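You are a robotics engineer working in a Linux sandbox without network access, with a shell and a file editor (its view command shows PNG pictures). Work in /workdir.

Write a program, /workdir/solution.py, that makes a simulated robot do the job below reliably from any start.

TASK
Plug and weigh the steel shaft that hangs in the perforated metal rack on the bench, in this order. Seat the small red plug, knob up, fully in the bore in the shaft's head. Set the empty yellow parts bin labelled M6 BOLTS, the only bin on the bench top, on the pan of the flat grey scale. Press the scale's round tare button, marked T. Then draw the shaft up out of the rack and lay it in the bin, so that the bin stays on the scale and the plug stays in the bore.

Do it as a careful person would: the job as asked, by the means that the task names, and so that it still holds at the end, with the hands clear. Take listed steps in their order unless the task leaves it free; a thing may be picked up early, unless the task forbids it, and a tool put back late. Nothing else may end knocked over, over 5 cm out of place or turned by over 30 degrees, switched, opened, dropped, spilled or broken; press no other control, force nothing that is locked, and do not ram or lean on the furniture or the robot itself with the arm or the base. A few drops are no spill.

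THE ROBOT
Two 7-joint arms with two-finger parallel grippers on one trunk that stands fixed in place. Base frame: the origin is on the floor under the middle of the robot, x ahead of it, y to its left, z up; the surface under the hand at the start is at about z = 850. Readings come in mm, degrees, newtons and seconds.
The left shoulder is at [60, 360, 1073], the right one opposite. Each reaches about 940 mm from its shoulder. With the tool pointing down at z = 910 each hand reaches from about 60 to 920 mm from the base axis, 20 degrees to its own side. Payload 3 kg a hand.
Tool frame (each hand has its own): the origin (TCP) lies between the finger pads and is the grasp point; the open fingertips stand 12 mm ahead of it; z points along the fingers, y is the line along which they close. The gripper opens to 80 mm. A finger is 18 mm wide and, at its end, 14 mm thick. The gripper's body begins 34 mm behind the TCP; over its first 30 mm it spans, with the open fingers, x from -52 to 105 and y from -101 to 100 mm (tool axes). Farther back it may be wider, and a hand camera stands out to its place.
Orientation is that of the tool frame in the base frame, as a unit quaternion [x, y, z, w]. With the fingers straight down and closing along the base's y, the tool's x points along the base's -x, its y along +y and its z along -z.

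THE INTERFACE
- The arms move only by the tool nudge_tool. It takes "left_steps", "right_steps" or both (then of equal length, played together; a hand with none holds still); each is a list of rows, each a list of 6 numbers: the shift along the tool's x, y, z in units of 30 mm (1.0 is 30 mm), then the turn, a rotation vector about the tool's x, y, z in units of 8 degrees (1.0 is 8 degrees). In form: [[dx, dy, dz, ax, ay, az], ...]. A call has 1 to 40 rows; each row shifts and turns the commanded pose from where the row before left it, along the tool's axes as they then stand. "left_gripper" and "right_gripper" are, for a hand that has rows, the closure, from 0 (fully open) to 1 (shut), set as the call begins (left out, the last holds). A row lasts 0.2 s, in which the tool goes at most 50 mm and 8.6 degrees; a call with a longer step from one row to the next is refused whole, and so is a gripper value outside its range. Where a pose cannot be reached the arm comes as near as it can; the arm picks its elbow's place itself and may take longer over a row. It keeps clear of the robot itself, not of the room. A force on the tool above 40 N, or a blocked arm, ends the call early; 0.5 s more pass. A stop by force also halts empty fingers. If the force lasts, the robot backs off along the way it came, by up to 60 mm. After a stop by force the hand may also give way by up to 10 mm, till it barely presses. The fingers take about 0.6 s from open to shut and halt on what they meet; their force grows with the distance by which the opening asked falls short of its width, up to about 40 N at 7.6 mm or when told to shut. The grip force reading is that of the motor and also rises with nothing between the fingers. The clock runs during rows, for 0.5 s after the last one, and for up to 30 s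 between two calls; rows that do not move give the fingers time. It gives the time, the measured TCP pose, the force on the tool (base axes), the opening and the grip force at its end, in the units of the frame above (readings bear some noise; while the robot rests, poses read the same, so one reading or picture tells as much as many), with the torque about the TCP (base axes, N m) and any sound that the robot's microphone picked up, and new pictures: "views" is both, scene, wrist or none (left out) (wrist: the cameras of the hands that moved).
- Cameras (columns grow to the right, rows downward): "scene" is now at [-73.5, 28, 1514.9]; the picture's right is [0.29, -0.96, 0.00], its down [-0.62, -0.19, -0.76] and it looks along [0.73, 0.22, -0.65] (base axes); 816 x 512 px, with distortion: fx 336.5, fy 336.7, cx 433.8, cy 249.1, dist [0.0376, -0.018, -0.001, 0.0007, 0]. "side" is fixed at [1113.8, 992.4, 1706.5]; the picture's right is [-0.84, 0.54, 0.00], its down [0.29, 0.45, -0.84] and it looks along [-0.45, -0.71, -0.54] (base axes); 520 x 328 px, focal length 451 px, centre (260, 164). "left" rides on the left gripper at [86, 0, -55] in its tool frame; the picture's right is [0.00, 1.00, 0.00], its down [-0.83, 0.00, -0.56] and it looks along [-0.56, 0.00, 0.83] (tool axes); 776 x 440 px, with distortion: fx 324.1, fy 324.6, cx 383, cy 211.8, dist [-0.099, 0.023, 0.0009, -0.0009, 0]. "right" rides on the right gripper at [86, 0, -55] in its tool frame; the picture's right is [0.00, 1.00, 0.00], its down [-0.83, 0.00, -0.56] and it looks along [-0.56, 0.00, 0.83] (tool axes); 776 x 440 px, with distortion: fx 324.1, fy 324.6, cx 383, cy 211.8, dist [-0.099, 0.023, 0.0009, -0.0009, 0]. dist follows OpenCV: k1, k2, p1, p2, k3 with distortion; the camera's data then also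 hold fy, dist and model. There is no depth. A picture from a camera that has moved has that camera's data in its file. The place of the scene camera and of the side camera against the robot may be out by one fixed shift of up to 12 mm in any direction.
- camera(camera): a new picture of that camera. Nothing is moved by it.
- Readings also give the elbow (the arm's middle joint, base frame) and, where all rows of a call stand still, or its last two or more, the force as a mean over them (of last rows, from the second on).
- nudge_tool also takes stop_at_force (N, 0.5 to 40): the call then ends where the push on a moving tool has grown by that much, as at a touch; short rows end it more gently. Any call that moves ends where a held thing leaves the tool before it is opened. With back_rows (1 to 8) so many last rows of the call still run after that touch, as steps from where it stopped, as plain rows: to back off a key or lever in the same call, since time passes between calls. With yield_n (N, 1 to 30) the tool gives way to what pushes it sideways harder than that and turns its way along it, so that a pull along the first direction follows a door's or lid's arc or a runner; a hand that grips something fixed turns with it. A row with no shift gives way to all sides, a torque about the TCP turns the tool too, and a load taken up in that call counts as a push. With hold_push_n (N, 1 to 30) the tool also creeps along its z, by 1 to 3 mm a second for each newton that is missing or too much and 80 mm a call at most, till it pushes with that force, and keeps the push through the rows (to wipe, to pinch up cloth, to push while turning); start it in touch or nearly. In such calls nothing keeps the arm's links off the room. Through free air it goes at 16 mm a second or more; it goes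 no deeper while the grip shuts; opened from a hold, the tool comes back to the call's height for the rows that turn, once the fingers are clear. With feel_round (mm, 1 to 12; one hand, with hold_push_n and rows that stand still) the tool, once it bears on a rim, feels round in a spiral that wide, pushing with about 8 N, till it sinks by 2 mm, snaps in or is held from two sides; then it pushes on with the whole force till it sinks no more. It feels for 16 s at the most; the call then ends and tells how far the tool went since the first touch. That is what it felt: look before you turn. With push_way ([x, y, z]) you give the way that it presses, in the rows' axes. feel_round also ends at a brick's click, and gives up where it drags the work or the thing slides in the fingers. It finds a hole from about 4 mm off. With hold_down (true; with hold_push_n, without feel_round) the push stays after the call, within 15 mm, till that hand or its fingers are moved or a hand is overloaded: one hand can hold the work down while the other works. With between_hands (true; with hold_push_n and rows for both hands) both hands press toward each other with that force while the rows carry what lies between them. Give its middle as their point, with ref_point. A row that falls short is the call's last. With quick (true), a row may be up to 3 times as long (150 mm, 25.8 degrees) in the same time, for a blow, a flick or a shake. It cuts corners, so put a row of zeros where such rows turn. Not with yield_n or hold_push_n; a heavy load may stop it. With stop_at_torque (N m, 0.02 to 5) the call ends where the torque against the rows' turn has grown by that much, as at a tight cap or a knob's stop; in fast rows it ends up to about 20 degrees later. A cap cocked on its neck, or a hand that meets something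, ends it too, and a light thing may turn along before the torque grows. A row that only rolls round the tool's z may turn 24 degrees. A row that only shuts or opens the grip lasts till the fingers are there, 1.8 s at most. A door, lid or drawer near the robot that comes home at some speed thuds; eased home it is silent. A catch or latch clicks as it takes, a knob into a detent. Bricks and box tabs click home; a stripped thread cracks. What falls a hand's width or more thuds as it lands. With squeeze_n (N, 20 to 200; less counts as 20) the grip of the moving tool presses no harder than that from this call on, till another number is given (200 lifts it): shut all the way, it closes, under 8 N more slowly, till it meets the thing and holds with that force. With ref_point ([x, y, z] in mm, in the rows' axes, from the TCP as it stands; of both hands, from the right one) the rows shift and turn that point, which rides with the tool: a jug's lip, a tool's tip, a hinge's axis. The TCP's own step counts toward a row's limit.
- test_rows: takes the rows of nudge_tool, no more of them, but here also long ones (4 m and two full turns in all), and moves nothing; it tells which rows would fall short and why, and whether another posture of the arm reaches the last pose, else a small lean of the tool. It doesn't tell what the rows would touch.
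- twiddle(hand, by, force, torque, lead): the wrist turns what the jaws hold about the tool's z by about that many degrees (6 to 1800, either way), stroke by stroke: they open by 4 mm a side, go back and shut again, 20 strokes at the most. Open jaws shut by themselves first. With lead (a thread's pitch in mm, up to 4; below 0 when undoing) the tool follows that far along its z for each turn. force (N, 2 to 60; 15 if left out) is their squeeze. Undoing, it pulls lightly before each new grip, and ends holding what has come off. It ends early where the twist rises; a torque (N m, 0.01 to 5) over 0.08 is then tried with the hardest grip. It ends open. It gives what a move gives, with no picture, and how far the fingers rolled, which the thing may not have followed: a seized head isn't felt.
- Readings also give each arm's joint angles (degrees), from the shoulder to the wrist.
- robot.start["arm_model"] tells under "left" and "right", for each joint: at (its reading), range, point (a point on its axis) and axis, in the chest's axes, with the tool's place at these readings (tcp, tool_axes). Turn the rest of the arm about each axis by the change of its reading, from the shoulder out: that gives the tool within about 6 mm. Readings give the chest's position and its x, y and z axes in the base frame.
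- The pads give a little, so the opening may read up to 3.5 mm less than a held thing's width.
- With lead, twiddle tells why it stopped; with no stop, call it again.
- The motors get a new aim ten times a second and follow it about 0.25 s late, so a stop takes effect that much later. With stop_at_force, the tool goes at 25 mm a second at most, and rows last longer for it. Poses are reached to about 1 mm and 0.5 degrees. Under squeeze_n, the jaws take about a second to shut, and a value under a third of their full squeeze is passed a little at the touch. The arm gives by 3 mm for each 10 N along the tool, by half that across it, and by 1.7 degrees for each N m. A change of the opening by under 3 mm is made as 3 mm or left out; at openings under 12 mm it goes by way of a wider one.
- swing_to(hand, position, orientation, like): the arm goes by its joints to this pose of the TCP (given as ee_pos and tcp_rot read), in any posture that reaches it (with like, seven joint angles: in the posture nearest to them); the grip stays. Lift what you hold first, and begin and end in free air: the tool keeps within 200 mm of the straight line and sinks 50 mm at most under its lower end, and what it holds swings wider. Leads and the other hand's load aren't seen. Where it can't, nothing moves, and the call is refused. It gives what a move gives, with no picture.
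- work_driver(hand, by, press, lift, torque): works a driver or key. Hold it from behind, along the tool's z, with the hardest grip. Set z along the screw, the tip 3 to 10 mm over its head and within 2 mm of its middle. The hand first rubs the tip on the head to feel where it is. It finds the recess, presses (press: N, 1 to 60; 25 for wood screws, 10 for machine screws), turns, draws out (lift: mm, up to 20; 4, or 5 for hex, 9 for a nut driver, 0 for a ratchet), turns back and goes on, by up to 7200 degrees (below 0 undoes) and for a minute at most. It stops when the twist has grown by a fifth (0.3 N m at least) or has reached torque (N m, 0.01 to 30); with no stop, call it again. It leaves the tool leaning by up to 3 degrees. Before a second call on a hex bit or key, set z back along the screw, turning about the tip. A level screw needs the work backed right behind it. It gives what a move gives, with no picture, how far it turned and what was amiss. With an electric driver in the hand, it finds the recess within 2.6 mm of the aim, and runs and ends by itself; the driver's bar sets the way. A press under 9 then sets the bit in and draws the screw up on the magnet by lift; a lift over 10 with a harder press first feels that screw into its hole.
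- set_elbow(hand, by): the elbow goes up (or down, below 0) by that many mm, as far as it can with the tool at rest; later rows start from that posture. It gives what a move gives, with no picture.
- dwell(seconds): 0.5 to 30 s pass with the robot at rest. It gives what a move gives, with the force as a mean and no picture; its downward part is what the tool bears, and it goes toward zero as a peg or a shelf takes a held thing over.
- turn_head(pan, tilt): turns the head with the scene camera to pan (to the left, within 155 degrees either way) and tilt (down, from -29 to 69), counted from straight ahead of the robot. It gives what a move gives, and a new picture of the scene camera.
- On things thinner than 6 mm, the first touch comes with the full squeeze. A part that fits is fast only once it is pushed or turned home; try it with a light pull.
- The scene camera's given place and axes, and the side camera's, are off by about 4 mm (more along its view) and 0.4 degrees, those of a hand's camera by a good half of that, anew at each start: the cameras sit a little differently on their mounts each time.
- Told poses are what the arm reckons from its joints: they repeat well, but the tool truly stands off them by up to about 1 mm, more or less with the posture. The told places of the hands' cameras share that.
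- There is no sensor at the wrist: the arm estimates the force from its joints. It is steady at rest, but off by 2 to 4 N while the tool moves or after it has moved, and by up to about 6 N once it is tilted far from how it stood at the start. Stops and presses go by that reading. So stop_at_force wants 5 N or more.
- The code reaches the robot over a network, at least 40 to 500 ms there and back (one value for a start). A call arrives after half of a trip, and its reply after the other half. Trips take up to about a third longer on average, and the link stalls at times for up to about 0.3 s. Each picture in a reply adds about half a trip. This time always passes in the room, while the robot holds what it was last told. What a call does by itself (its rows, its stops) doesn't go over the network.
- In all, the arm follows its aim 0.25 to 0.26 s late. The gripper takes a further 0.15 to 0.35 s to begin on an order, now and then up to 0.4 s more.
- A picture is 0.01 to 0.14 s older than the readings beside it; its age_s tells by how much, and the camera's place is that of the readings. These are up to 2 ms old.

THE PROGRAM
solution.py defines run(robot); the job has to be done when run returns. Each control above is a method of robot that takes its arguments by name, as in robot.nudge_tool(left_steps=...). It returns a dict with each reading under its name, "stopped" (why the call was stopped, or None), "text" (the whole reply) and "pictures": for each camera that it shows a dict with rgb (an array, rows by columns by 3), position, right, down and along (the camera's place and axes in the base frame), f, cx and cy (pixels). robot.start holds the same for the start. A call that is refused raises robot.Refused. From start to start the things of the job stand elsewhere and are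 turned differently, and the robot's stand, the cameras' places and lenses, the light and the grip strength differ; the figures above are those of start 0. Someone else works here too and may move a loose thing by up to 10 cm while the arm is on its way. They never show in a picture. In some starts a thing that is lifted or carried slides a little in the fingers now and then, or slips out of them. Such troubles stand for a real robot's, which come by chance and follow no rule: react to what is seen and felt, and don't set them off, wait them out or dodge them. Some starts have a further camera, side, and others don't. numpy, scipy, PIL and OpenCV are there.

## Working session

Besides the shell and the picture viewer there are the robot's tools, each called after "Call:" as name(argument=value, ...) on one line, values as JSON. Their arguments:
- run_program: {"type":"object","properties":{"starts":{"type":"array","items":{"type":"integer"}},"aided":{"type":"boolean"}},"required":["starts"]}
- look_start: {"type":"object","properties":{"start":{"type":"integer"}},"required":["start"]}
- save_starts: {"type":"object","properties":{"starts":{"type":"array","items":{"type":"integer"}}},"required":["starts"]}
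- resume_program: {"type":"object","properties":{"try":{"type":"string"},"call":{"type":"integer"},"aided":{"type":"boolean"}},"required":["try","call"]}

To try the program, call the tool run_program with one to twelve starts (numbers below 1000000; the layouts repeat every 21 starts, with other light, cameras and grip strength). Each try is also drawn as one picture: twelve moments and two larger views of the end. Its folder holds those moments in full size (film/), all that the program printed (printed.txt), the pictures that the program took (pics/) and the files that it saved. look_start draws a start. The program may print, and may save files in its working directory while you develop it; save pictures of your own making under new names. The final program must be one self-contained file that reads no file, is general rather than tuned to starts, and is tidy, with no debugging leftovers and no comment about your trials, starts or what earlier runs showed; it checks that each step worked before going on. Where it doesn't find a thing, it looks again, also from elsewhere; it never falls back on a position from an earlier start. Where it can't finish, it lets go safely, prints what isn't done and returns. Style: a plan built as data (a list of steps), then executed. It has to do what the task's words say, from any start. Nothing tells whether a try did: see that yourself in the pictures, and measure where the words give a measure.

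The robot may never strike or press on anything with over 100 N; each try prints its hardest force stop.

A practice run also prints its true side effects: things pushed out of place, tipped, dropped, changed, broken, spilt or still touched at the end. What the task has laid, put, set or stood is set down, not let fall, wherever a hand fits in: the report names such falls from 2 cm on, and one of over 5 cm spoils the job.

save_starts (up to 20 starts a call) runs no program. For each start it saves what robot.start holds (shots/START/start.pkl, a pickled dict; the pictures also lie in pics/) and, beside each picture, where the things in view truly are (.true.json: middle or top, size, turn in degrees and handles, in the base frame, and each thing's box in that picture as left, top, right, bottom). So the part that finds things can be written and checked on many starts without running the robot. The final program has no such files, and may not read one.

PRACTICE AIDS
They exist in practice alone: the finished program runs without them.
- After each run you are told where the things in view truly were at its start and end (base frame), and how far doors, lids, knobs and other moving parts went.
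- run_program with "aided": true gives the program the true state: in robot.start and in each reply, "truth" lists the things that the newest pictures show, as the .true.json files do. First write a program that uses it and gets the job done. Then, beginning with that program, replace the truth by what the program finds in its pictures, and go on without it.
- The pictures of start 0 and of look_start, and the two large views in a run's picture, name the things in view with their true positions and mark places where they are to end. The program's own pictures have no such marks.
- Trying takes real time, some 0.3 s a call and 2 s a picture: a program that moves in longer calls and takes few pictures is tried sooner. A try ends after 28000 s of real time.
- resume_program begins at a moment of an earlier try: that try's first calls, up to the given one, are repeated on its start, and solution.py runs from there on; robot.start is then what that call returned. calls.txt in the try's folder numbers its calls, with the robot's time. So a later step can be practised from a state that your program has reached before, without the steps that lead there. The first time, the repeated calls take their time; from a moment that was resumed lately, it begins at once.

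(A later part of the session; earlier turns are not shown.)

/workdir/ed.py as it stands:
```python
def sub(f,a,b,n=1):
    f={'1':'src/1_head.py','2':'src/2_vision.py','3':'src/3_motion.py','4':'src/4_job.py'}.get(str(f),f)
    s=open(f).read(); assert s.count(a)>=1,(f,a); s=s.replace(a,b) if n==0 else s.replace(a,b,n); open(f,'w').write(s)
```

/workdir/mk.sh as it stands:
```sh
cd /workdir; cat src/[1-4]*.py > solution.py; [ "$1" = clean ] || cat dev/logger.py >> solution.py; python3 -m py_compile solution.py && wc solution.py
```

```bash
cd /workdir && sed -n 1,370p src/4_job.py
```

```text
# ----------------------------------------------------------------------- job

# The choices in moving a thing; angles are headings or leans.
PlugMove = namedtuple("PlugMove", "hold pick goal put lean steep slant", defaults=[0])
BinMove = namedtuple("BinMove", "wall spin tilt goal sweep under_way higher")
ShaftMove = namedtuple("ShaftMove", "azimuth spin early")

# Openings that tell of a good hold.
KNOB_GAP, FLANGE_GAP, WALL_GAP, HEAD_GAP = (8, 15), (8, 45), (1, 8), (39, 48)
PLUG_OPENING = 50.0
NOUGHT_WIDTH = (22, 35)         # of "0 g" on the display
COCKED = 12.0                   # how far the plug leans while its edge finds the bore
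SHAFT_HOLD = 164.0              # from the shaft's tip to where its head is gripped
TIP_REST = -85.0                # where along the bin the tip is to lie


def knob_hold(tilt, spin):
    """The tool in the plug's frame: on the knob, the fingertips just clear of the flange."""
    tips = 12 * math.cos(math.radians(tilt)) + 9 * math.sin(math.radians(tilt))
    return Pose(Z * (KNOB[0] + tips + 1.5), pointing(0, tilt, spin))


def flange_hold(lean, aside, tilt, spin):
    """The tool in the frame of a lying plug: across its flange, the fingertips clear of what it lies on."""
    axes = turn(Y, -lean) @ pointing(aside, tilt, spin)
    return Pose(Z * PLUG_WAIST - 6 * axes[:, 2], axes)


def cocked_plug(side, slide, height, share):
    """The plug in the bore's frame, leaning to one side and slid toward it."""
    return Pose(np.array([0, side * slide, height]), turn(X, -side * share * COCKED))


def bin_hold(move):
    """The tool in the bin's frame: on the middle of its left (1), right (-1) or back (0) wall."""
    at = [-5, move.wall * (BIN_WIDE - WALL) / 2] if move.wall else [(WALL - BIN_LONG) / 2, 0]
    return Pose(np.r_[at, BIN_HIGH - 16], pointing(0 if move.wall else 90, move.tilt, move.spin))


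def shaft_hold(move):
    """The tool in the frame of the shaft's tip: on the head, clear of the plug."""
    return Pose(np.array([-2.5, 0, SHAFT_HOLD]), pointing(0, 60, move.spin))


class Job:
    """What is known of the bench, and the skills and checks of which the plan is made."""

    def __init__(self, robot):
        self.body = Body(robot)
        self.rack = self.bore = self.scale = self.bin = self.plug = None
        self.holding = None         # the hand that has something in it
        self.trail = []             # the way by which that thing has come
        self.route = None           # the last one that was begun
        self.gaze = np.array(robot.start["head pan, tilt"], float)
        self.head_view = None

    # -- the room

    def blocks(self, *without):
        """What the arms keep off. The bench beside the rack counts as taken: by machines left, by tools right."""
        (deep, wide), bench = RACK_HALF, BENCH - RACK_TOP
        blocks = {
            "bench": block(self.rack, (-deep - STRIP - 20, -1500, -500), (600, 1500, bench)),
            "plate": block(self.rack, (-deep - 5, -wide - 5, -12), (deep, wide + 5, 0)),
            "base": block(self.rack, (-deep - 8, -wide - 5, bench), (deep, wide + 5, bench + 35)),
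            "inside": block(self.rack, (-deep + 35, -wide, bench), (deep, wide, 0)),
            "left post": block(self.rack, (-deep + 5, wide - 35, bench), (deep, wide + 5, 0)),
            "right post": block(self.rack, (-deep + 5, -wide - 5, bench), (deep, 35 - wide, 0)),
            "machines": block(self.rack, (-deep - 15, wide + 40, bench), (600, 1200, 500)),
            "tools": block(self.rack, (-deep - 15, -1200, bench), (600, -wide, bench + 42)),
            "jars": block(self.rack, (-deep + 150, -1200, bench), (600, -wide, bench + 130)),
            "shaft": block(self.bore, (-24, -24, -48), (24, 24, 18)) if self.bore else
            block(self.rack, (-deep, -wide, 0), (deep, wide, 50)),
            "scale": self.scale and Block(self.scale.then(level(*SCALE_MIDDLE)), np.r_[SCALE_HALF, 3]),
            "bin": self.bin and self.bin_block()}
        return [item for name, item in blocks.items() if item and name not in without]

    def bin_block(self):
        return block(self.bin, BIN_SOLID.min(0), BIN_SOLID.max(0))

    def bin_walls(self):
        x, y = BIN_LONG / 2, BIN_WIDE / 2
        return [block(self.bin, *corners) for corners in (
            [(-x, -y, 0), (WALL - x, y, BIN_HIGH)], [(x - WALL, -y, 0), (x, y, LIP_HIGH)],
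            [(-x, -y, 0), (x - 20, WALL - y, BIN_HIGH)], [(-x, y - WALL, 0), (x - 20, y, BIN_HIGH)])]

    def in_bin(self, point):
        return bool(self.bin) and (abs(self.bin.local(point)[:2]) < [BIN_LONG / 2, BIN_WIDE / 2]).all()

    def ground(self, point):
        """The height of the scale or the bench under a point."""
        on_scale = self.scale and (abs(self.scale.local(point) - SCALE_MIDDLE)[:2] < SCALE_HALF).all()
        return PAN_TOP if on_scale else BENCH

    def floor(self, point):
        """The height of whatever a small thing would rest on under a point."""
        if self.bore and length((point - self.bore.at)[:2]) < HEAD_RADIUS + STEM[2] and point[2] > HEAD_TOP - 10:
            return HEAD_TOP
        if (abs(self.rack.local(point)[:2]) < RACK_HALF).all() and point[2] > RACK_TOP - 40:
            return RACK_TOP
        return self.bin.at[2] + WALL if self.in_bin(point) else self.ground(point)

    def strip(self):
        """The middle of the free bench in front of the rack."""
        return self.rack.then(level(-RACK_HALF[0] - STRIP / 2, 0, BENCH - RACK_TOP))

    def travel(self, hand, joints):
        other = self.body.arms[other_hand(hand)]
        self.body.travel(hand, joints, other.parked_blocks + (self.blocks() if self.rack else []))

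    def park(self, hand, azimuth=0.0):
        parked = self.body.arms[hand].parked(azimuth)
        if abs(self.body.joints(hand) - parked)[:6].max() > 10:
            self.travel(hand, parked)

    def begin(self, route):
        """Bring a route's hand to where the route begins, with the other one out of the way."""
        self.route = route
        other = self.body.arms[other_hand(route.hand)]
        trail = np.concatenate([pose.place(HAND_BALLS[:, :3]) for pose in route.way])
        nearest = min(trail, key=lambda point: length(point - other.shoulder))
        self.park(other_hand(route.hand), other.bearing(nearest) if length(nearest - other.shoulder) < 300 else 0)
        self.travel(route.hand, route.joints)
        if len(route.way) > 1 and not self.body.can_follow(route.hand, route.way):
            raise Setback(f"the {route.hand} arm cannot go the way that was chosen")

    def shun_route(self):
        """Have the next attempt go about it in another way, if there is one."""
        if self.route:
            self.body.shunned.append(self.route)

    def grasp(self, hand, gaps, name):
        self.body.grip(hand, 0)
        self.trail = [self.body.pose(hand)]
        self.check_hold(hand, gaps, name)

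    def carry(self, hand, way, gaps, name, **options):
        """Move with a thing in the hand, and make sure that it is still there."""
        self.trail += way
        try:
            self.body.move(hand, way, **options)
        finally:
            self.check_hold(hand, gaps, name)

    def check_hold(self, hand, gaps, name):
        self.holding = hand if self.body.gap(hand) > min(gaps[0], 5) else None
        if not gaps[0] < self.body.gap(hand) < gaps[1]:
            raise Setback(f"the {name} is not held right" if self.holding else f"the {name} is not in the hand")

    def release(self, hand, gap):
        self.body.grip(hand, gap)
        self.holding = None

    def rise(self, hand, by):
        """Go straight up, however far the arm's aim has sunk into what it pressed on."""
        self.body.follow(hand, [self.body.pose(hand).shifted(by * Z)], 30, 8)

    def make_safe(self):
        """Put what is held back the way it came, and lift low hands clear."""
        if self.holding:
            hand, trail = self.holding, along(self.trail, 25, 6)
            reached = np.argmin([apart(pose, self.body.pose(hand)) for pose in trail])
            self.body.follow(hand, trail[reached:0:-1], 25, 8)
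            self.body.settle(hand, [trail[0].shifted(-4 * Z)], 7)
            self.release(hand, min(self.body.gap(hand) + 25, OPENING))
        for hand in SIDE:
            height = self.body.pose(hand).at[2]
            if height < HEAD_TOP + 50:
                self.rise(hand, min(HEAD_TOP + 60 - height, 130))

    # -- looking

    def inspect(self, point, distance, finder, facing=None, hands=tuple(SIDE)):
        """What a finder makes of a close picture of a point, taken by whichever hand is best placed."""
        options, blocks = [], self.blocks()
        for hand, spin, lean in itertools.product(hands, (0, 180), (10, 25)):
            ahead = self.body.arms[hand].bearing(point) if facing is None else facing
            for aside in (0, 28, -28, 60, -60) if facing is None else (0, 25, -25):
                pose = looking_at(point, pointing(ahead + aside, lean + (34 if spin else -34), spin), distance)
                if room_to(blocks, pose.place(FINGER_BALLS[:, :3]), FINGER_BALLS[:, 3]) > 4:
                    options.append(Option(hand, [pose], abs(aside) / 100 + lean / 20, None))
        route = self.body.choose(options, blocks)
        if route is None:
            return None
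        self.begin(route)
        found = finder(self.body.picture(route.hand))
        if found is None:
            self.shun_route()
        return found

    def overview(self, pan=0, tilt=0):
        self.hands_clear()
        return self.body.head_picture(*(self.gaze + (pan, tilt)))

    def views(self):
        """Pictures of the bench, from more and more places."""
        yield self.head_view or self.overview()
        for azimuth, (hand, arm) in itertools.product((0, 50, -35), self.body.arms.items()):
            self.park(other_hand(hand))
            self.travel(hand, arm.folded(azimuth * SIDE[hand], 0))
            yield self.body.picture(hand)
        for pan, tilt in ((-35, 0), (35, 0), (0, 20), (0, -15)):
            yield self.overview(pan, tilt)

    def search(self, name, finder):
        for picture in self.views():
            found = finder(picture)
            if found:
                return found
        raise Setback(f"the {name} is not to be seen")

    def locate(self, name, known, spots, close_up):
        """A thing as it is seen from close by: where it was, or wherever a search shows something like it."""
        def confirmed(picture):
            return next(filter(None, map(close_up, filter(None, spots(picture)))), None)

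        return known and close_up(known) or self.search(name, confirmed)

    def survey(self):
        """Find the rack and the bin roughly, and the shaft's bore and the scale from close by."""
        self.head_view = first = self.overview()
        try:
            self.rack, heads = self.search("rack", self.rack_and_heads)
            self.scale = self.search("scale", self.scale_on_strip)
            self.bin = self.search("bin", lambda picture: find_bin(picture, self.ground))
        finally:
            self.head_view = None
        self.view_bore(heads)
        self.view_display()
        self.plug = next(iter(self.plug_spots(first)), None)

    @staticmethod
    def rack_and_heads(picture):
        rack = find_rack(picture)
        return rack and (rack, likely_heads(picture, rack))

    def scale_on_strip(self, picture):
        return find_scale(picture, self.strip(), (STRIP / 2 + 40, 800), 1.5)

    def view_bore(self, heads):
        """Look into the likely heads till one shows the bore, and place the rack by the hole under that."""
        for head in heads[:6]:
            self.bore = self.inspect(head, 240, partial(find_bore, near=head, within=150))
            if self.bore:
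                error = min((self.bore.at - hole for hole in self.rack.place(RACK_HOLES)), key=length)
                self.rack = self.rack.shifted(error * [1, 1, 0])
                return
        raise Setback("the shaft's bore is not to be seen")

    def view_display(self):
        """Look down on the display from its front, and place the scale by that; gives the width of the writing."""
        def close_up(scale):
            def read(picture):
                seen = find_scale(picture, scale.then(level(*DISPLAY_AT)), (140, 190), 3.5)
                return seen and (seen, text_width(picture, seen))

            return self.inspect(scale.place(DISPLAY_AT), 260, read, scale.yaw)

        self.scale, width = self.locate("scale", self.scale, lambda picture: [self.scale_on_strip(picture)], close_up)
        return width

    def view_bin(self, hands=tuple(SIDE)):
        """Look down into the bin, and place it by that."""
        def close_up(known):
            return self.inspect(known.at + 40 * Z, 350, partial(find_bin, floor=self.ground, known=known), hands=hands)

        self.bin = self.locate("bin", self.bin, lambda picture: [find_bin(picture, self.ground)], close_up)

    # -- the plug

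    def plug_spots(self, picture):
        """Where on the bench or the rack there is something red of the plug's size, the likeliest first."""
        spots = []
        for blob in picture.red_blobs():
            z = RACK_TOP
            for _ in range(3):
                point = picture.on_level(blob.middle, z + 17)[0]
                z = self.floor(point)
            if self.bore and length(picture.on_level(blob.middle, HEAD_TOP + 5)[0] - self.bore.at) < 45:
                point, z = self.bore.at + Z, HEAD_TOP - STEM[1]
            depth, aside, _ = self.strip().local(point)
            if 300 < blob.area * picture.grain(point) ** 2 < 2200 and -160 < depth < 300 and abs(aside) < 1000:
                spots.append((abs(depth), level(*point[:2], z)))
        return [spot for _, spot in sorted(spots, key=lambda pair: pair[0])]

    def plug_in(self, picture, known, within=130):
        on_shaft = length((known.at - self.bore.at)[:2]) < within and find_plug_on_shaft(picture, self.bore.at)
        return on_shaft or find_loose_plug(picture, known.at, within, self.floor)

    def knob_is_up(self):
        return self.plug.lean < (IN_MOUTH + ON_STEM) / 2

    def plug_is_askew(self):
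        return self.knob_is_up() and self.plug.lean > 1

    def view_plug(self):
        def close_up(spot):
            return self.inspect(spot.at + 17 * Z, 230, partial(self.plug_in, known=spot))

        known, self.plug = self.plug, None
        self.plug = self.locate("plug", known, lambda picture: self.plug_spots(picture)[:2], close_up)

    def plug_way(self, move):
        """From above the plug, by the grip and the carry, to above where it was put."""
        grip = self.plug.then(level(0, 0, 0, move.pick)).then(move.hold)
        waist = self.plug.place(PLUG_WAIST * Z)
        spot = {"bore": self.bore.at - STEM[1] * Z, "pan": self.scale.at, "spot": np.r_[waist[:2], self.floor(waist)]}
        put = resting_plug(*spot[move.goal], move.put, move.lean).then(move.hold)
        away = Z - move.slant * grip.axes[:, 2] * [1, 1, 0]
        over, lifted = put.shifted(30 * Z), grip.shifted((45 if move.slant else 30) * away)
        if move.steep:
            height = max(lifted.at[2], over.at[2]) + (0 if move.goal == "bore" else 70)
            path = [Pose(np.r_[end.at[:2], height], end.axes) for end in (lifted, over)]
        else:
            front = over.shifted(self.rack.axes @ [-95, -60, 0]) if move.goal == "bore" else over
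            half = between(lifted, front, length(front.at - lifted.at) / 2 + 1, 360)[0]
            path = [half.shifted(min(lifted.at[2] - half.at[2], 0) / 2 * Z), front]
        near = grip.shifted(34 * away)
        return [near.shifted(66 * Z), near, grip, lifted, *path, over, put, put.shifted(100 * Z)]

    def upright_moves(self, hand, goal, steep):
        """The ways to take a standing plug by its knob, with their costs."""
        arm = self.body.arms[hand]
        start, end = arm.bearing(self.plug.at), arm.bearing((self.bore if goal == "bore" else self.scale).at)
        holds = [(tilt, 180) for tilt in ((15, 30, 45, 60) if self.plug_is_askew() else (15, 30, 45))]
        holds += [] if goal == "bore" else [(0, 180), (10, 0), (25, 0)]
        for (tilt, spin), pick, put in itertools.product(holds, (0, 25, -25, 50, -50, 80, -80), (0, 25, -25, 50)):
            yield (PlugMove(knob_hold(tilt, spin), start + pick * SIDE[hand], goal, end + put * SIDE[hand], 0, steep,
                            4 * (spin == 0)),
                   abs(tilt - 28) / 8 + (abs(pick) + abs(put)) / 60 + 8 * (spin == 0))

    def righting_moves(self, _hand, goal, steep):
        """The ways to turn a lying plug onto its foot or, from its knob, onto its stem with the knob this way."""
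        leans = (0, 22) if self.plug.lean < 100 else (ON_STEM,)
        for lean, tilt, spin, twist in itertools.product(leans, range(11, -56, -11), (0, 180), range(-180, 180, 45)):
            put = self.plug.yaw + twist
            yield (PlugMove(flange_hold(self.plug.lean, 0, tilt, spin), 0, goal, put, lean, steep),
                   abs(twist) / 60 + (abs(wrap(put - 180)) / 20 if lean == ON_STEM else lean / 8))

    def fetching_moves(self, _hand, goal, steep):
        """The ways to bring a lying plug into the open with its knob this way, gripped as it comes."""
        holds = [(0, 180), (35, 180), (22, 0)]
        for azimuth, (tilt, spin), put in itertools.product(range(-90, 91, 15), holds, range(0, 360, 45)):
            aside = self.rack.yaw + azimuth - self.plug.yaw
            hold = flange_hold(self.plug.lean, aside, tilt, spin)
            yield (PlugMove(hold, 0, goal, put, self.plug.lean, steep, 4 * (spin == 0)),
                   5 * abs(math.sin(math.radians(2 * aside))) + abs(put - 180) / 20)

    def plug_route(self):
        """Into the bore if one hand can do that; else to where the next attempt can take it better."""
        if self.knob_is_up():
            stages = [(self.upright_moves, "bore"), (self.upright_moves, "pan")]
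        else:
            stages = [(self.righting_moves, "spot"), (self.righting_moves, "pan"), (self.fetching_moves, "pan")]
        blocks = self.blocks("bin", "shaft") + self.bin_walls() if self.in_bin(self.plug.at) else self.blocks("shaft")
        for (moves, goal), steep in itertools.product(stages, (False, True) if self.plug.at[2] < RACK_TOP else [True]):
            options = [Option(hand, self.plug_way(move), cost, move)
                       for hand in SIDE for move, cost in moves(hand, goal, steep)]
            route = self.body.choose([option for option in options if self.plug_has_room(option)], blocks)
            if route:
                return route
        raise Setback("no arm can take the plug")

    def plug_has_room(self, option):
        """The open fingertips land on nothing higher than the plug's floor, and a low carry keeps off the bin."""
        grip, path = option.way[2], np.array([pose.at for pose in option.way[3:-2]])
        tips = grip.place([[x, y, 12] for x in (-11, 11) for y in (-41, -22, 22, 41)])
        trail = np.linspace(path[:-1], path[1:], 8).reshape(-1, 3) - 18 * Z
        return (all(self.floor(tip) < tip[2] for tip in tips)
                and (option.choice.steep or room_to([self.bin_block()], trail, 26) > 0))
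```

```bash
cd /workdir && sed -n 370,720p src/4_job.py
```

```text
                and (option.choice.steep or room_to([self.bin_block()], trail, 26) > 0))

    def sight_bore(self, route):
        """Place the bore as the hand's camera shows it from where the plug will be offered to it."""
        hand, over = route.hand, route.way[-3]
        self.begin(Route(hand, route.way[::-1], None, self.body.arms[hand].after(route.joints, route.way), 0))
        self.body.move(hand, [over], gap=OPENING)
        self.bore = find_bore(self.body.picture(hand), self.bore.at, 30) or self.bore
        self.rise(hand, 70)

    def hover_over_plug(self, route):
        """Whether the plug, followed a little way from just above, is seen twice in one place."""
        self.begin(route)
        for _ in range(5):
            self.body.move(route.hand, [self.plug_way(route.choice)[1]], gap=PLUG_OPENING)
            known, self.plug = self.plug, self.plug_in(self.body.picture(route.hand), self.plug)
            if self.plug is None or apart(self.plug, known) > 25:
                break
            if apart(self.plug, known) < (20 if self.plug_is_askew() else 2.5):     # a lean shows only roughly
                return True
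        return False

    def approach_plug(self):
        """Bring a hand just above the plug, by a new route if it looks different from there; gives the route."""
        self.view_plug()
        for _ in range(2):
            route = self.plug_route()
            if route.choice.goal == "bore":
                self.sight_bore(route)
            if self.hover_over_plug(route):
                return route
            if self.plug is None:
                break
            self.rise(route.hand, 66)
        raise Setback("the plug is not where it was")

    def take_plug(self, hand, move, gaps):
        """Grip the plug where the last look showed it, and give the way from there on."""
        _, near, grip, *way = self.plug_way(move)
        self.body.move(hand, [near.shifted((grip.at - near.at) / 4)], within=1.2)
        if self.body.feel(hand, [grip], 8)["stopped"]:
            raise Setback("the fingers met something on their way down to the plug")
        self.grasp(hand, gaps, "plug")
        return way

    def seat_plug(self):
        route = self.approach_plug()
        hand, move = route.hand, route.choice
        gaps = KNOB_GAP if self.knob_is_up() else FLANGE_GAP
        *path, put, above = self.take_plug(hand, move, gaps)
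        try:
            self.carry(hand, path, gaps, "plug")
            if move.goal == "bore":
                self.insert_plug(hand, move.hold)
            else:
                self.body.settle(hand, [put.shifted(-4 * Z)], 5)
            self.check_hold(hand, gaps, "plug")
        except Setback:
            self.plug = None
            raise
        self.plug = self.body.pose(hand).then(move.hold.inverse())
        self.release(hand, PLUG_OPENING)
        self.rise(hand, 30)
        self.body.move(hand, [above])

    def insert_plug(self, hand, hold):
        """Dip an edge of the cocked plug into the bore, slide it to the wall, straighten the plug and push it home."""
        body, side = self.body, SIDE[hand]
        for error in ((0, 0), (0, side), (2.2, 0), (-2.2, 0), (0, -2 * side)):
            self.rise(hand, 30)         # away from its reflection in the head
            self.check_hold(hand, KNOB_GAP, "plug")
            tool = body.pose(hand)
            held = find_held_plug(body.picture(hand), tool, hold) or tool.then(hold.inverse())
            bore, grasp = level(*self.bore.at, held.yaw).then(level(*error, 0)), held.inverse().then(tool)

            def offered(slide, height, share):
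                return bore.then(cocked_plug(side, slide, height, share)).then(grasp)

            def foot():
                return bore.local(body.pose(hand).then(grasp.inverse()).at)[2]

            def press_along(*way):
                body.follow(hand, way, 1, 1.2, hold_push_n=6, push_way=(-Z @ body.pose(hand).axes).tolist())
                self.check_hold(hand, KNOB_GAP, "plug")

            self.carry(hand, [offered(-4, 12, 1)], KNOB_GAP, "plug", step=10, swing=4, within=1.5)
            body.feel(hand, [offered(-4, -6, 1)], 5, step=2)
            rim = np.clip(foot(), 0, 7)
            press_along(offered(2.5, foot(), 1))
            press_along(offered(1.5, foot(), 0.5), offered(0.5, foot(), 0))
            if foot() < rim - 6:
                body.feel(hand, [body.pose(hand).shifted(-18 * Z)], 20, step=3)
                if foot() < rim + 4 - STEM[1]:
                    return
            elif 1.5 < foot() < 9:      # it stands on the head, so it has slid by that much
                hold = hold.shifted(foot() * Z)
            self.rise(hand, 14 - foot())
        raise Setback("the plug did not enter the bore")

    def plug_is_seated(self):
        """A last look from just above, which also gives the best place for the bore."""
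        if length((self.plug.at - self.bore.at)[:2]) > 12:
            return False
        seen = find_plug_on_shaft(self.body.picture(self.route.hand), self.bore.at)
        if seen is None or seen.at[2] > HEAD_TOP - STEM[1] + 1:
            return False
        self.bore = seen.shifted(STEM[1] * Z)
        return True

    # -- the bin

    def bin_way(self, move):
        """From above the bin, by the grip and a low carry that turns it clear of the rack, to above its goal.

        It turns by `under_way` before it travels and by the rest of `sweep` after; with None, as it travels."""
        start, goal = self.rack.inverse().then(self.bin), self.rack.inverse().then(move.goal)
        height = max(start.at[2] + 20, PAN_TOP + 16 - RACK_TOP) + move.higher
        stations = [(0, 0), (0.8, move.sweep), (1, move.sweep)] if move.under_way is None else \
            [(0, 0), (0, move.under_way), (1, move.under_way), (1, move.sweep)]
        path = [level(*start.at[:2], height, start.yaw)]
        for first, second in zip(stations, stations[1:]):
            for share, angle in np.linspace(first, second, 2 + int(abs(second[1] - first[1]) / 15)):
                x, y, _ = start.at + share * (goal.at - start.at)
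                reach = (BIN_SOLID @ turn(Z, start.yaw + angle)[0]).max()
                path.append(level(min(x, -RACK_HALF[0] - 36 - reach), y, height, start.yaw + angle))
        path += [level(*goal.at[:2], height, goal.yaw), goal.shifted(16 * Z)]
        path = [pose for pose, following in zip(path, [*path[1:], goal]) if apart(pose, following) > 0.1]
        poses = [self.bin.shifted(130 * Z), self.bin.shifted(55 * Z), self.bin,
                 *(self.rack.then(pose) for pose in path), move.goal, move.goal.shifted(130 * Z)]
        return [pose.then(bin_hold(move)) for pose in poses]

    def bin_options(self, goals, plain):
        """The ways to bring the bin to one of some goals: the plain ones, or all."""
        walls, tilts, heights = ((1, -1), [0], [0]) if plain else ((1, -1, 0), (0, 15, -15), (0, 35))
        crosswise = [] if plain else [wrap(self.rack.yaw + yaw - self.bin.yaw) for yaw in (0, 180)]
        for wall, spin, tilt, higher, (goal, cost) in itertools.product(walls, (0, 180), tilts, heights, goals):
            short = wrap(goal.yaw - self.bin.yaw)
            cost += abs(tilt) / 8 + higher / 10 + 8 * (wall == 0)
            for sweep in (short, short - math.copysign(360, short)):
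                for under_way in (None, 0, sweep, *crosswise):
                    turning = abs(sweep) if under_way is None else 20 + abs(under_way) + abs(sweep - under_way)
                    if abs(sweep) < 230 and turning < 260:
                        move = BinMove(wall, spin, tilt, goal, sweep, under_way, higher)
                        way = self.bin_way(move)
                        yield from (Option(hand, way, cost + turning / 30, move) for hand in SIDE)

    def bin_goals(self):
        return [self.scale.then(level(*BIN_AT, lip)) for lip in (90, -90)]

    def bin_route(self):
        """Onto the pan, across it, with the lip where the shaft can be laid over it; else turned part way."""
        goals = [(goal, -lay.score) for goal in self.bin_goals() for lay in [self.shaft_route(goal)] if lay]
        aside = self.scale.local(self.bin.at)[1]
        y = self.strip().local(self.scale.place([0, math.copysign(max(abs(aside), 210), aside), 0]))[1]
        part_way = [(self.strip().then(level(-25, y, 0, yaw)), 0) for yaw in (0, 180)]
        part_way = [pair for pair in part_way if apart(pair[0], self.bin) > 40]
        for stage, plain in itertools.product((goals, part_way), (True, False)):
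            route = self.body.choose(list(self.bin_options(stage, plain)), self.blocks("bin"), 8 if plain else 4)
            if route:
                return route
        raise Setback("no arm can take the bin")

    def place_bin(self):
        self.view_display()
        self.view_bin()
        route = self.bin_route()
        hand, move = route.hand, route.choice
        _, hover, grip, *path, put, above = route.way
        self.begin(route)
        self.body.move(hand, [hover], gap=60)
        seen = refit_bin(self.body.picture(hand), self.bin)
        if seen is None or not close_to(seen.then(bin_hold(move)), grip, (40, 12, 6)):
            raise Setback("the bin is not where it was")
        self.body.move(hand, [grip.shifted(35 * Z)], within=2)
        if self.body.feel(hand, [grip], 8)["stopped"]:
            raise Setback("the fingers met something on their way down to the bin's wall")
        self.grasp(hand, WALL_GAP, "bin")
        try:
            self.carry(hand, path, WALL_GAP, "bin", step=30, within=2)
            self.body.settle(hand, [put.shifted(-8 * Z)], 6)
            self.release(hand, 36)
        finally:
            if not self.holding:
                left = self.body.pose(hand).then(bin_hold(move).inverse())
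                self.bin = level(*left.at[:2], self.ground(left.at), left.yaw)
        self.rise(hand, 45)
        self.body.move(hand, [above])

    def bin_is_on_pan(self):
        self.view_bin()
        return self.bin_is_centred(1)

    def bin_is_centred(self, slack):
        return any(close_to(self.bin, goal, slack * np.array([16, 9, 5])) for goal in self.bin_goals())

    # -- the tare button

    def tare_way(self, axes):
        """Shut fingers come down on the button with their lowest edge."""
        edge = np.array([math.copysign(9, -axes[2, 0]), 0, 12])
        touch = Pose(self.scale.place(BUTTON_AT - 2 * X) - axes @ edge, axes)
        return [touch.shifted(self.scale.axes @ [-10, 0, 110]), touch.shifted(10 * Z), touch.shifted(-10 * Z)]

    def press_tare(self):
        if self.view_display() is None:
            raise Setback("the scale's display cannot be read")
        if not self.bin_is_centred(1.6):
            raise Setback("the bin does not stand on the pan", Job.place_bin)
        aims = [(pointing(self.scale.yaw + aside, tilt, spin), abs(aside) / 5 + abs(tilt - 30) / 10)
                for aside, tilt, spin in itertools.product((0, 8, -8), (22, 28, 35, 45), (0, 180))]
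        options = [Option(hand, self.tare_way(axes), cost, None) for hand in SIDE for axes, cost in aims]
        route = self.body.choose(options, self.blocks("scale"))
        if route is None:
            raise Setback("the bin leaves no room at the tare button", Job.place_bin)
        hand, (above, near, pressed) = route.hand, route.way
        self.begin(route)
        self.body.move(hand, [near], gap=0, within=2)
        self.body.feel(hand, [pressed], 9, step=1.5)
        self.rise(hand, 25)
        self.body.move(hand, [above])
        self.body.grip(hand, OPENING)

    def scale_is_tared(self):
        """With the bin on it, the display shows a lone nought."""
        width = self.view_display()
        return width is not None and NOUGHT_WIDTH[0] < width < NOUGHT_WIDTH[1]

    # -- the shaft

    def shaft_draw(self, move):
        """To the head, and up with it till the tip is clear of the rack."""
        grip = level(*(self.bore.at - SHAFT_LENGTH * Z), move.azimuth).then(shaft_hold(move))
        back = -grip.axes[:, 2]
        return [grip.shifted(75 * back + 45 * Z), grip.shifted(35 * back), grip,
                grip.shifted((RACK_TOP + 16 - HEAD_TOP + SHAFT_LENGTH) * Z)]

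    def shaft_pose(self, move, bin_pose, lean, rise):
        """The tool with the shaft's tip `rise` above the bin's floor, and its head leaning toward the lip."""
        roll = wrap(move.azimuth - bin_pose.yaw) * (1 - move.early) * max(1 - lean / 50, 0)
        edge = np.array([TIP_REST + min(rise, 20), -10 * (bin_pose.axes[:, 1] @ self.rack.axes[:, 0]), WALL + rise])
        tip = Pose(edge, turn(Y, lean)).then(level(-TIP_RADIUS, 0, 0, roll))
        return bin_pose.then(tip).then(shaft_hold(move))

    def shaft_route(self, bin_pose):
        options = []
        for (hand, arm), spin, aside, early in itertools.product(
                self.body.arms.items(), (180, 0), range(-60, 76, 15), (0, 0.5, 1)):
            move = ShaftMove(arm.bearing(self.bore.at) + aside * SIDE[hand], spin, early)
            if abs(wrap(move.azimuth - bin_pose.yaw)) < 170:
                way = [*self.shaft_draw(move), self.shaft_pose(move, bin_pose, 0, RACK_TOP + 13 - PAN_TOP),
                       *(self.shaft_pose(move, bin_pose, lean, 0) for lean in (0, 10, 20, 30, 40, 50, 66, 82))]
                options.append(Option(hand, [*way, way[-1].shifted(150 * Z)], 3 * (spin == 0) + early, move))
        low_bin = block(bin_pose, BIN_SOLID.min(0), BIN_SOLID.max(0) * [1, 1, 0.4])
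        return self.body.choose(options, [*self.blocks("bin", "shaft"), low_bin])

    def lay_shaft(self):
        route = self.shaft_route(self.bin)
        if route is None:
            raise Setback("no arm can lay the shaft in the bin where it stands", Job.place_bin)
        hand, move = route.hand, route.choice
        self.view_bin([hand])
        if not self.bin_is_centred(2):
            raise Setback("the bin no longer stands on the pan", Job.place_bin)
        self.begin(route)
        if not red_blobs_near(self.body.picture(hand), self.bore.at + 6 * Z, 14, (150, 1300)):
            if self.inspect(self.bore.at, 240, partial(find_bore, near=self.bore.at, within=20)):
                raise Setback("the plug is no longer in the bore", Job.seat_plug)
            raise Setback("the plugged shaft is not in the rack")
        _, near, grip, drawn = self.shaft_draw(move)
        self.body.move(hand, [near], gap=OPENING, within=1.5)
        if self.body.feel(hand, [grip], 8)["stopped"]:
            self.body.move(hand, [near])
            raise Setback("the hand met something on its way to the shaft's head")
        self.grasp(hand, HEAD_GAP, "shaft")
        self.carry(hand, [drawn], HEAD_GAP, "shaft", step=30)
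        self.carry(hand, [self.shaft_pose(move, self.bin, 0, rise) for rise in (RACK_TOP + 13 - PAN_TOP, 30)],
                   HEAD_GAP, "shaft")
        upright = self.shaft_pose(move, self.bin, 0, 0)
        self.carry(hand, [upright.shifted(12 * Z)], HEAD_GAP, "shaft")
        self.body.settle(hand, [upright.shifted(-8 * Z)], 7)
        self.check_hold(hand, HEAD_GAP, "shaft")
        slid = self.body.pose(hand).at[2] - upright.at[2]

        def leaning(lean):
            shaft = turn(self.bin.axes[:, 1], lean) @ Z
            return self.shaft_pose(move, self.bin, lean, 0).shifted(slid * shaft + 3 * Z)

        self.carry(hand, [leaning(lean) for lean in range(0, 71, 5)], HEAD_GAP, "shaft", step=20, swing=6)
        self.body.settle(hand, [leaning(lean) for lean in (74, 78, 82)], 8)
        self.release(hand, 56)
        self.rise(hand, 60)
        self.rise(hand, 100)

    def shaft_is_in_bin(self):
        """The plug lies in the bin with its stem out of sight, and the bin, still on the pan, is weighed as loaded."""
        self.view_bin()
        plugged = shows_laid_plug(self.body.picture(self.route.hand), self.bin)
        width = self.view_display()
        return plugged and self.bin_is_centred(3) and width is not None and width > NOUGHT_WIDTH[1]

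    def hands_clear(self):
        for hand in SIDE:
            self.park(hand)


Step = namedtuple("Step", "name act check tries")

PLAN = [
    Step("clear the view", Job.hands_clear, None, 2),
    Step("find the things", Job.survey, None, 2),
    Step("seat the plug in the shaft's bore", Job.seat_plug, Job.plug_is_seated, 14),
    Step("set the bin on the scale", Job.place_bin, Job.bin_is_on_pan, 14),
    Step("press the tare button", Job.press_tare, Job.scale_is_tared, 5),
    Step("lay the shaft in the bin", Job.lay_shaft, Job.shaft_is_in_bin, 12),
    Step("draw the hands clear", Job.hands_clear, None, 2),
]


def attempt(job, index):
    """Try a step once, and give the one to go on with: the next, the same again or one that has come undone."""
    step = PLAN[index]
    try:
        step.act(job)
        return index + 1 if step.check is None or step.check(job) else index
    except Setback as setback:
        print(f"{step.name}: {setback}")
        job.shun_route()
        with suppress(Setback):
            job.make_safe()
        return [other.act for other in PLAN].index(setback.undone) if setback.undone else index


def run(robot):
    job, index = Job(robot), 0
    tries = [step.tries for step in PLAN]
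    while index < len(PLAN) and tries[index]:
        tries[index] -= 1
        index = attempt(job, index)
    if index < len(PLAN):
        with suppress(Setback):
            job.hands_clear()
        print("Not done:", "; ".join(step.name for step in PLAN[index:-1]) or PLAN[-1].name)
    else:
        print("Done.")
```

```bash
cd /workdir && cat > /tmp/e.py <<'EOF'
from ed import sub
sub(2,"[60, 60, 1, 60]","[60, 60, 4, 60]")
sub(2,"[10, 10, 1, 5]","[10, 10, 4, 5]")
EOF
PYTHONPATH=. python3 /tmp/e.py && sh mk.sh && ls runs | tail -20 && cat runs/040_start2005/printed.txt && cut -c1-220 runs/040_start2005/calls.txt | tail -75
```

```text
 1604  9650 80263 solution.py
039_start6
039_start7
039_start8
039_start9
040_start2000
040_start2001
040_start2002
040_start2003
040_start2004
040_start2005
040_start2006
040_start2007
040_start2008
040_start2009
040_start2010
040_start2011
041_start2001
041_start2005
041_start2006
041_start2009
seat the plug in the shaft's bore: the plug is not in the hand
lay the shaft in the bin: the shaft is not held right
Done.
60 119.0 s swing_to
61 119.3 s camera
62 123.0 s swing_to
63 125.6 s swing_to
64 128.2 s swing_to
65 128.5 s camera
66 134.6 s swing_to
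67 135.0 s test_rows
68 136.4 s nudge_tool
69 136.7 s camera
70 138.1 s nudge_tool
71 140.6 s nudge_tool
72 143.0 s nudge_tool
73 146.8 s nudge_tool
74 149.4 s nudge_tool
75 150.9 s nudge_tool
76 153.2 s nudge_tool
77 154.6 s nudge_tool
78 156.2 s nudge_tool
79 159.0 s swing_to
80 159.4 s camera
81 162.2 s swing_to
82 162.6 s camera
83 165.5 s swing_to
84 167.5 s swing_to
85 167.8 s test_rows
86 169.4 s nudge_tool
87 173.0 s nudge_tool
88 174.2 s nudge_tool
89 175.8 s nudge_tool
90 178.4 s nudge_tool
91 180.5 s swing_to
92 182.4 s swing_to
93 182.7 s camera
94 187.2 s swing_to
95 187.5 s camera
96 190.8 s swing_to
97 193.1 s swing_to
98 193.5 s test_rows
99 193.8 s camera
100 195.6 s nudge_tool
101 198.8 s nudge_tool
102 201.4 s nudge_tool
103 203.1 s nudge_tool
104 205.1 s nudge_tool
105 206.3 s nudge_tool
106 207.9 s nudge_tool
107 210.2 s nudge_tool
108 211.4 s nudge_tool
109 214.9 s swing_to
110 215.3 s camera
111 217.6 s swing_to
112 217.9 s test_rows
113 218.2 s camera
114 219.9 s nudge_tool
115 222.3 s nudge_tool
116 224.8 s nudge_tool
117 226.8 s nudge_tool
118 230.2 s nudge_tool
119 231.4 s nudge_tool
120 233.5 s nudge_tool
121 235.1 s nudge_tool
122 241.1 s nudge_tool
123 244.5 s nudge_tool
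124 246.2 s nudge_tool
125 248.5 s nudge_tool
126 249.9 s nudge_tool
127 251.7 s nudge_tool
128 254.5 s swing_to
129 254.8 s camera
130 255.5 s camera
131 258.0 s swing_to
132 258.4 s camera
133 261.1 s swing_to
134 262.9 s swing_to
```

```bash
cd /workdir && cat runs/040_start2001/printed.txt; echo; cat runs/040_start2009/printed.txt; ls runs/040_start2001 runs/040_start2001/pics | head -80
```

```text
seat the plug in the shaft's bore: the plug is not in the hand
seat the plug in the shaft's bore: the plug is not in the hand
seat the plug in the shaft's bore: no arm can take the plug
seat the plug in the shaft's bore: no arm can take the plug
seat the plug in the shaft's bore: no arm can take the plug
seat the plug in the shaft's bore: no arm can take the plug
seat the plug in the shaft's bore: no arm can take the plug
seat the plug in the shaft's bore: no arm can take the plug
seat the plug in the shaft's bore: the fingers met something on their way down to the plug
seat the plug in the shaft's bore: no arm can take the plug
Done.

seat the plug in the shaft's bore: the plug is not in the hand
seat the plug in the shaft's bore: no arm can take the plug
seat the plug in the shaft's bore: no arm can take the plug
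Done.
runs/040_start2001:
calls.txt
film
film.png
pics
printed.txt
solution.py

runs/040_start2001/pics:
000_left.json
000_left.png
000_right.json
000_right.png
000_scene.json
000_scene.png
000_side.json
000_side.png
003_scene.json
003_scene.png
006_left.json
006_left.png
008_left.json
008_left.png
014_right.json
014_right.png
022_left.json
022_left.png
028_left.json
028_left.png
039_scene.json
039_scene.png
042_left.json
042_left.png
047_left.json
047_left.png
049_left.json
049_left.png
063_left.json
063_left.png
068_left.json
068_left.png
070_left.json
070_left.png
088_right.json
088_right.png
095_left.json
095_left.png
102_left.json
102_left.png
111_scene.json
111_scene.png
114_left.json
114_left.png
118_left.json
118_left.png
121_left.json
121_left.png
125_left.json
125_left.png
128_left.json
128_left.png
132_left.json
132_left.png
139_right.json
139_right.png
147_left.json
147_left.png
149_left.json
149_left.png
158_right.json
158_right.png
162_right.json
162_right.png
170_left.json
170_left.png
172_left.json
172_left.png
188_right.json
188_right.png
194_left.json
```

```bash
cd /workdir && ls runs/040_start2001/pics | grep png | tr '\n' ' '; cat mont.py; cd runs/040_start2001/pics && python3 ../../../mont.py /tmp/m.png 4 0.6 102_left.png 111_scene.png 114_left.png 118_left.png 121_left.png 125_left.png 128_left.png 132_left.png 139_right.png 147_left.png 149_left.png 158_right.png 162_right.png 170_left.png 172_left.png 188_right.png
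```

```text
000_left.png 000_right.png 000_scene.png 000_side.png 003_scene.png 006_left.png 008_left.png 014_right.png 022_left.png 028_left.png 039_scene.png 042_left.png 047_left.png 049_left.png 063_left.png 068_left.png 070_left.png 088_right.png 095_left.png 102_left.png 111_scene.png 114_left.png 118_left.png 121_left.png 125_left.png 128_left.png 132_left.png 139_right.png 147_left.png 149_left.png 158_right.png 162_right.png 170_left.png 172_left.png 188_right.png 194_left.png 201_left.png 207_left.png 217_left.png 222_right.png 226_left.png 231_left.png 244_left.png 246_left.png 257_left.png 259_left.png 262_left.png 279_left.png 280_left.png 282_left.png import sys, cv2, numpy as np
def mont(files, out, cols, scale=1.0):
    ims=[cv2.imread(f) for f in files]
    h=max(i.shape[0] for i in ims); w=max(i.shape[1] for i in ims)
    rows=(len(ims)+cols-1)//cols
    M=np.zeros((rows*h,cols*w,3),np.uint8)
    for k,(i,f) in enumerate(zip(ims,files)):
        i=i.copy(); cv2.putText(i,f[-40:],(3,12),0,0.45,(0,255,0),1)
        M[k//cols*h:k//cols*h+i.shape[0],k%cols*w:k%cols*w+i.shape[1]]=i
    if scale!=1: M=cv2.resize(M,None,fx=scale,fy=scale,interpolation=cv2.INTER_AREA if scale<1 else cv2.INTER_CUBIC)
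    cv2.imwrite(out,M)
if __name__=='__main__':
    mont(sys.argv[4:],sys.argv[1],int(sys.argv[2]),float(sys.argv[3]))
```

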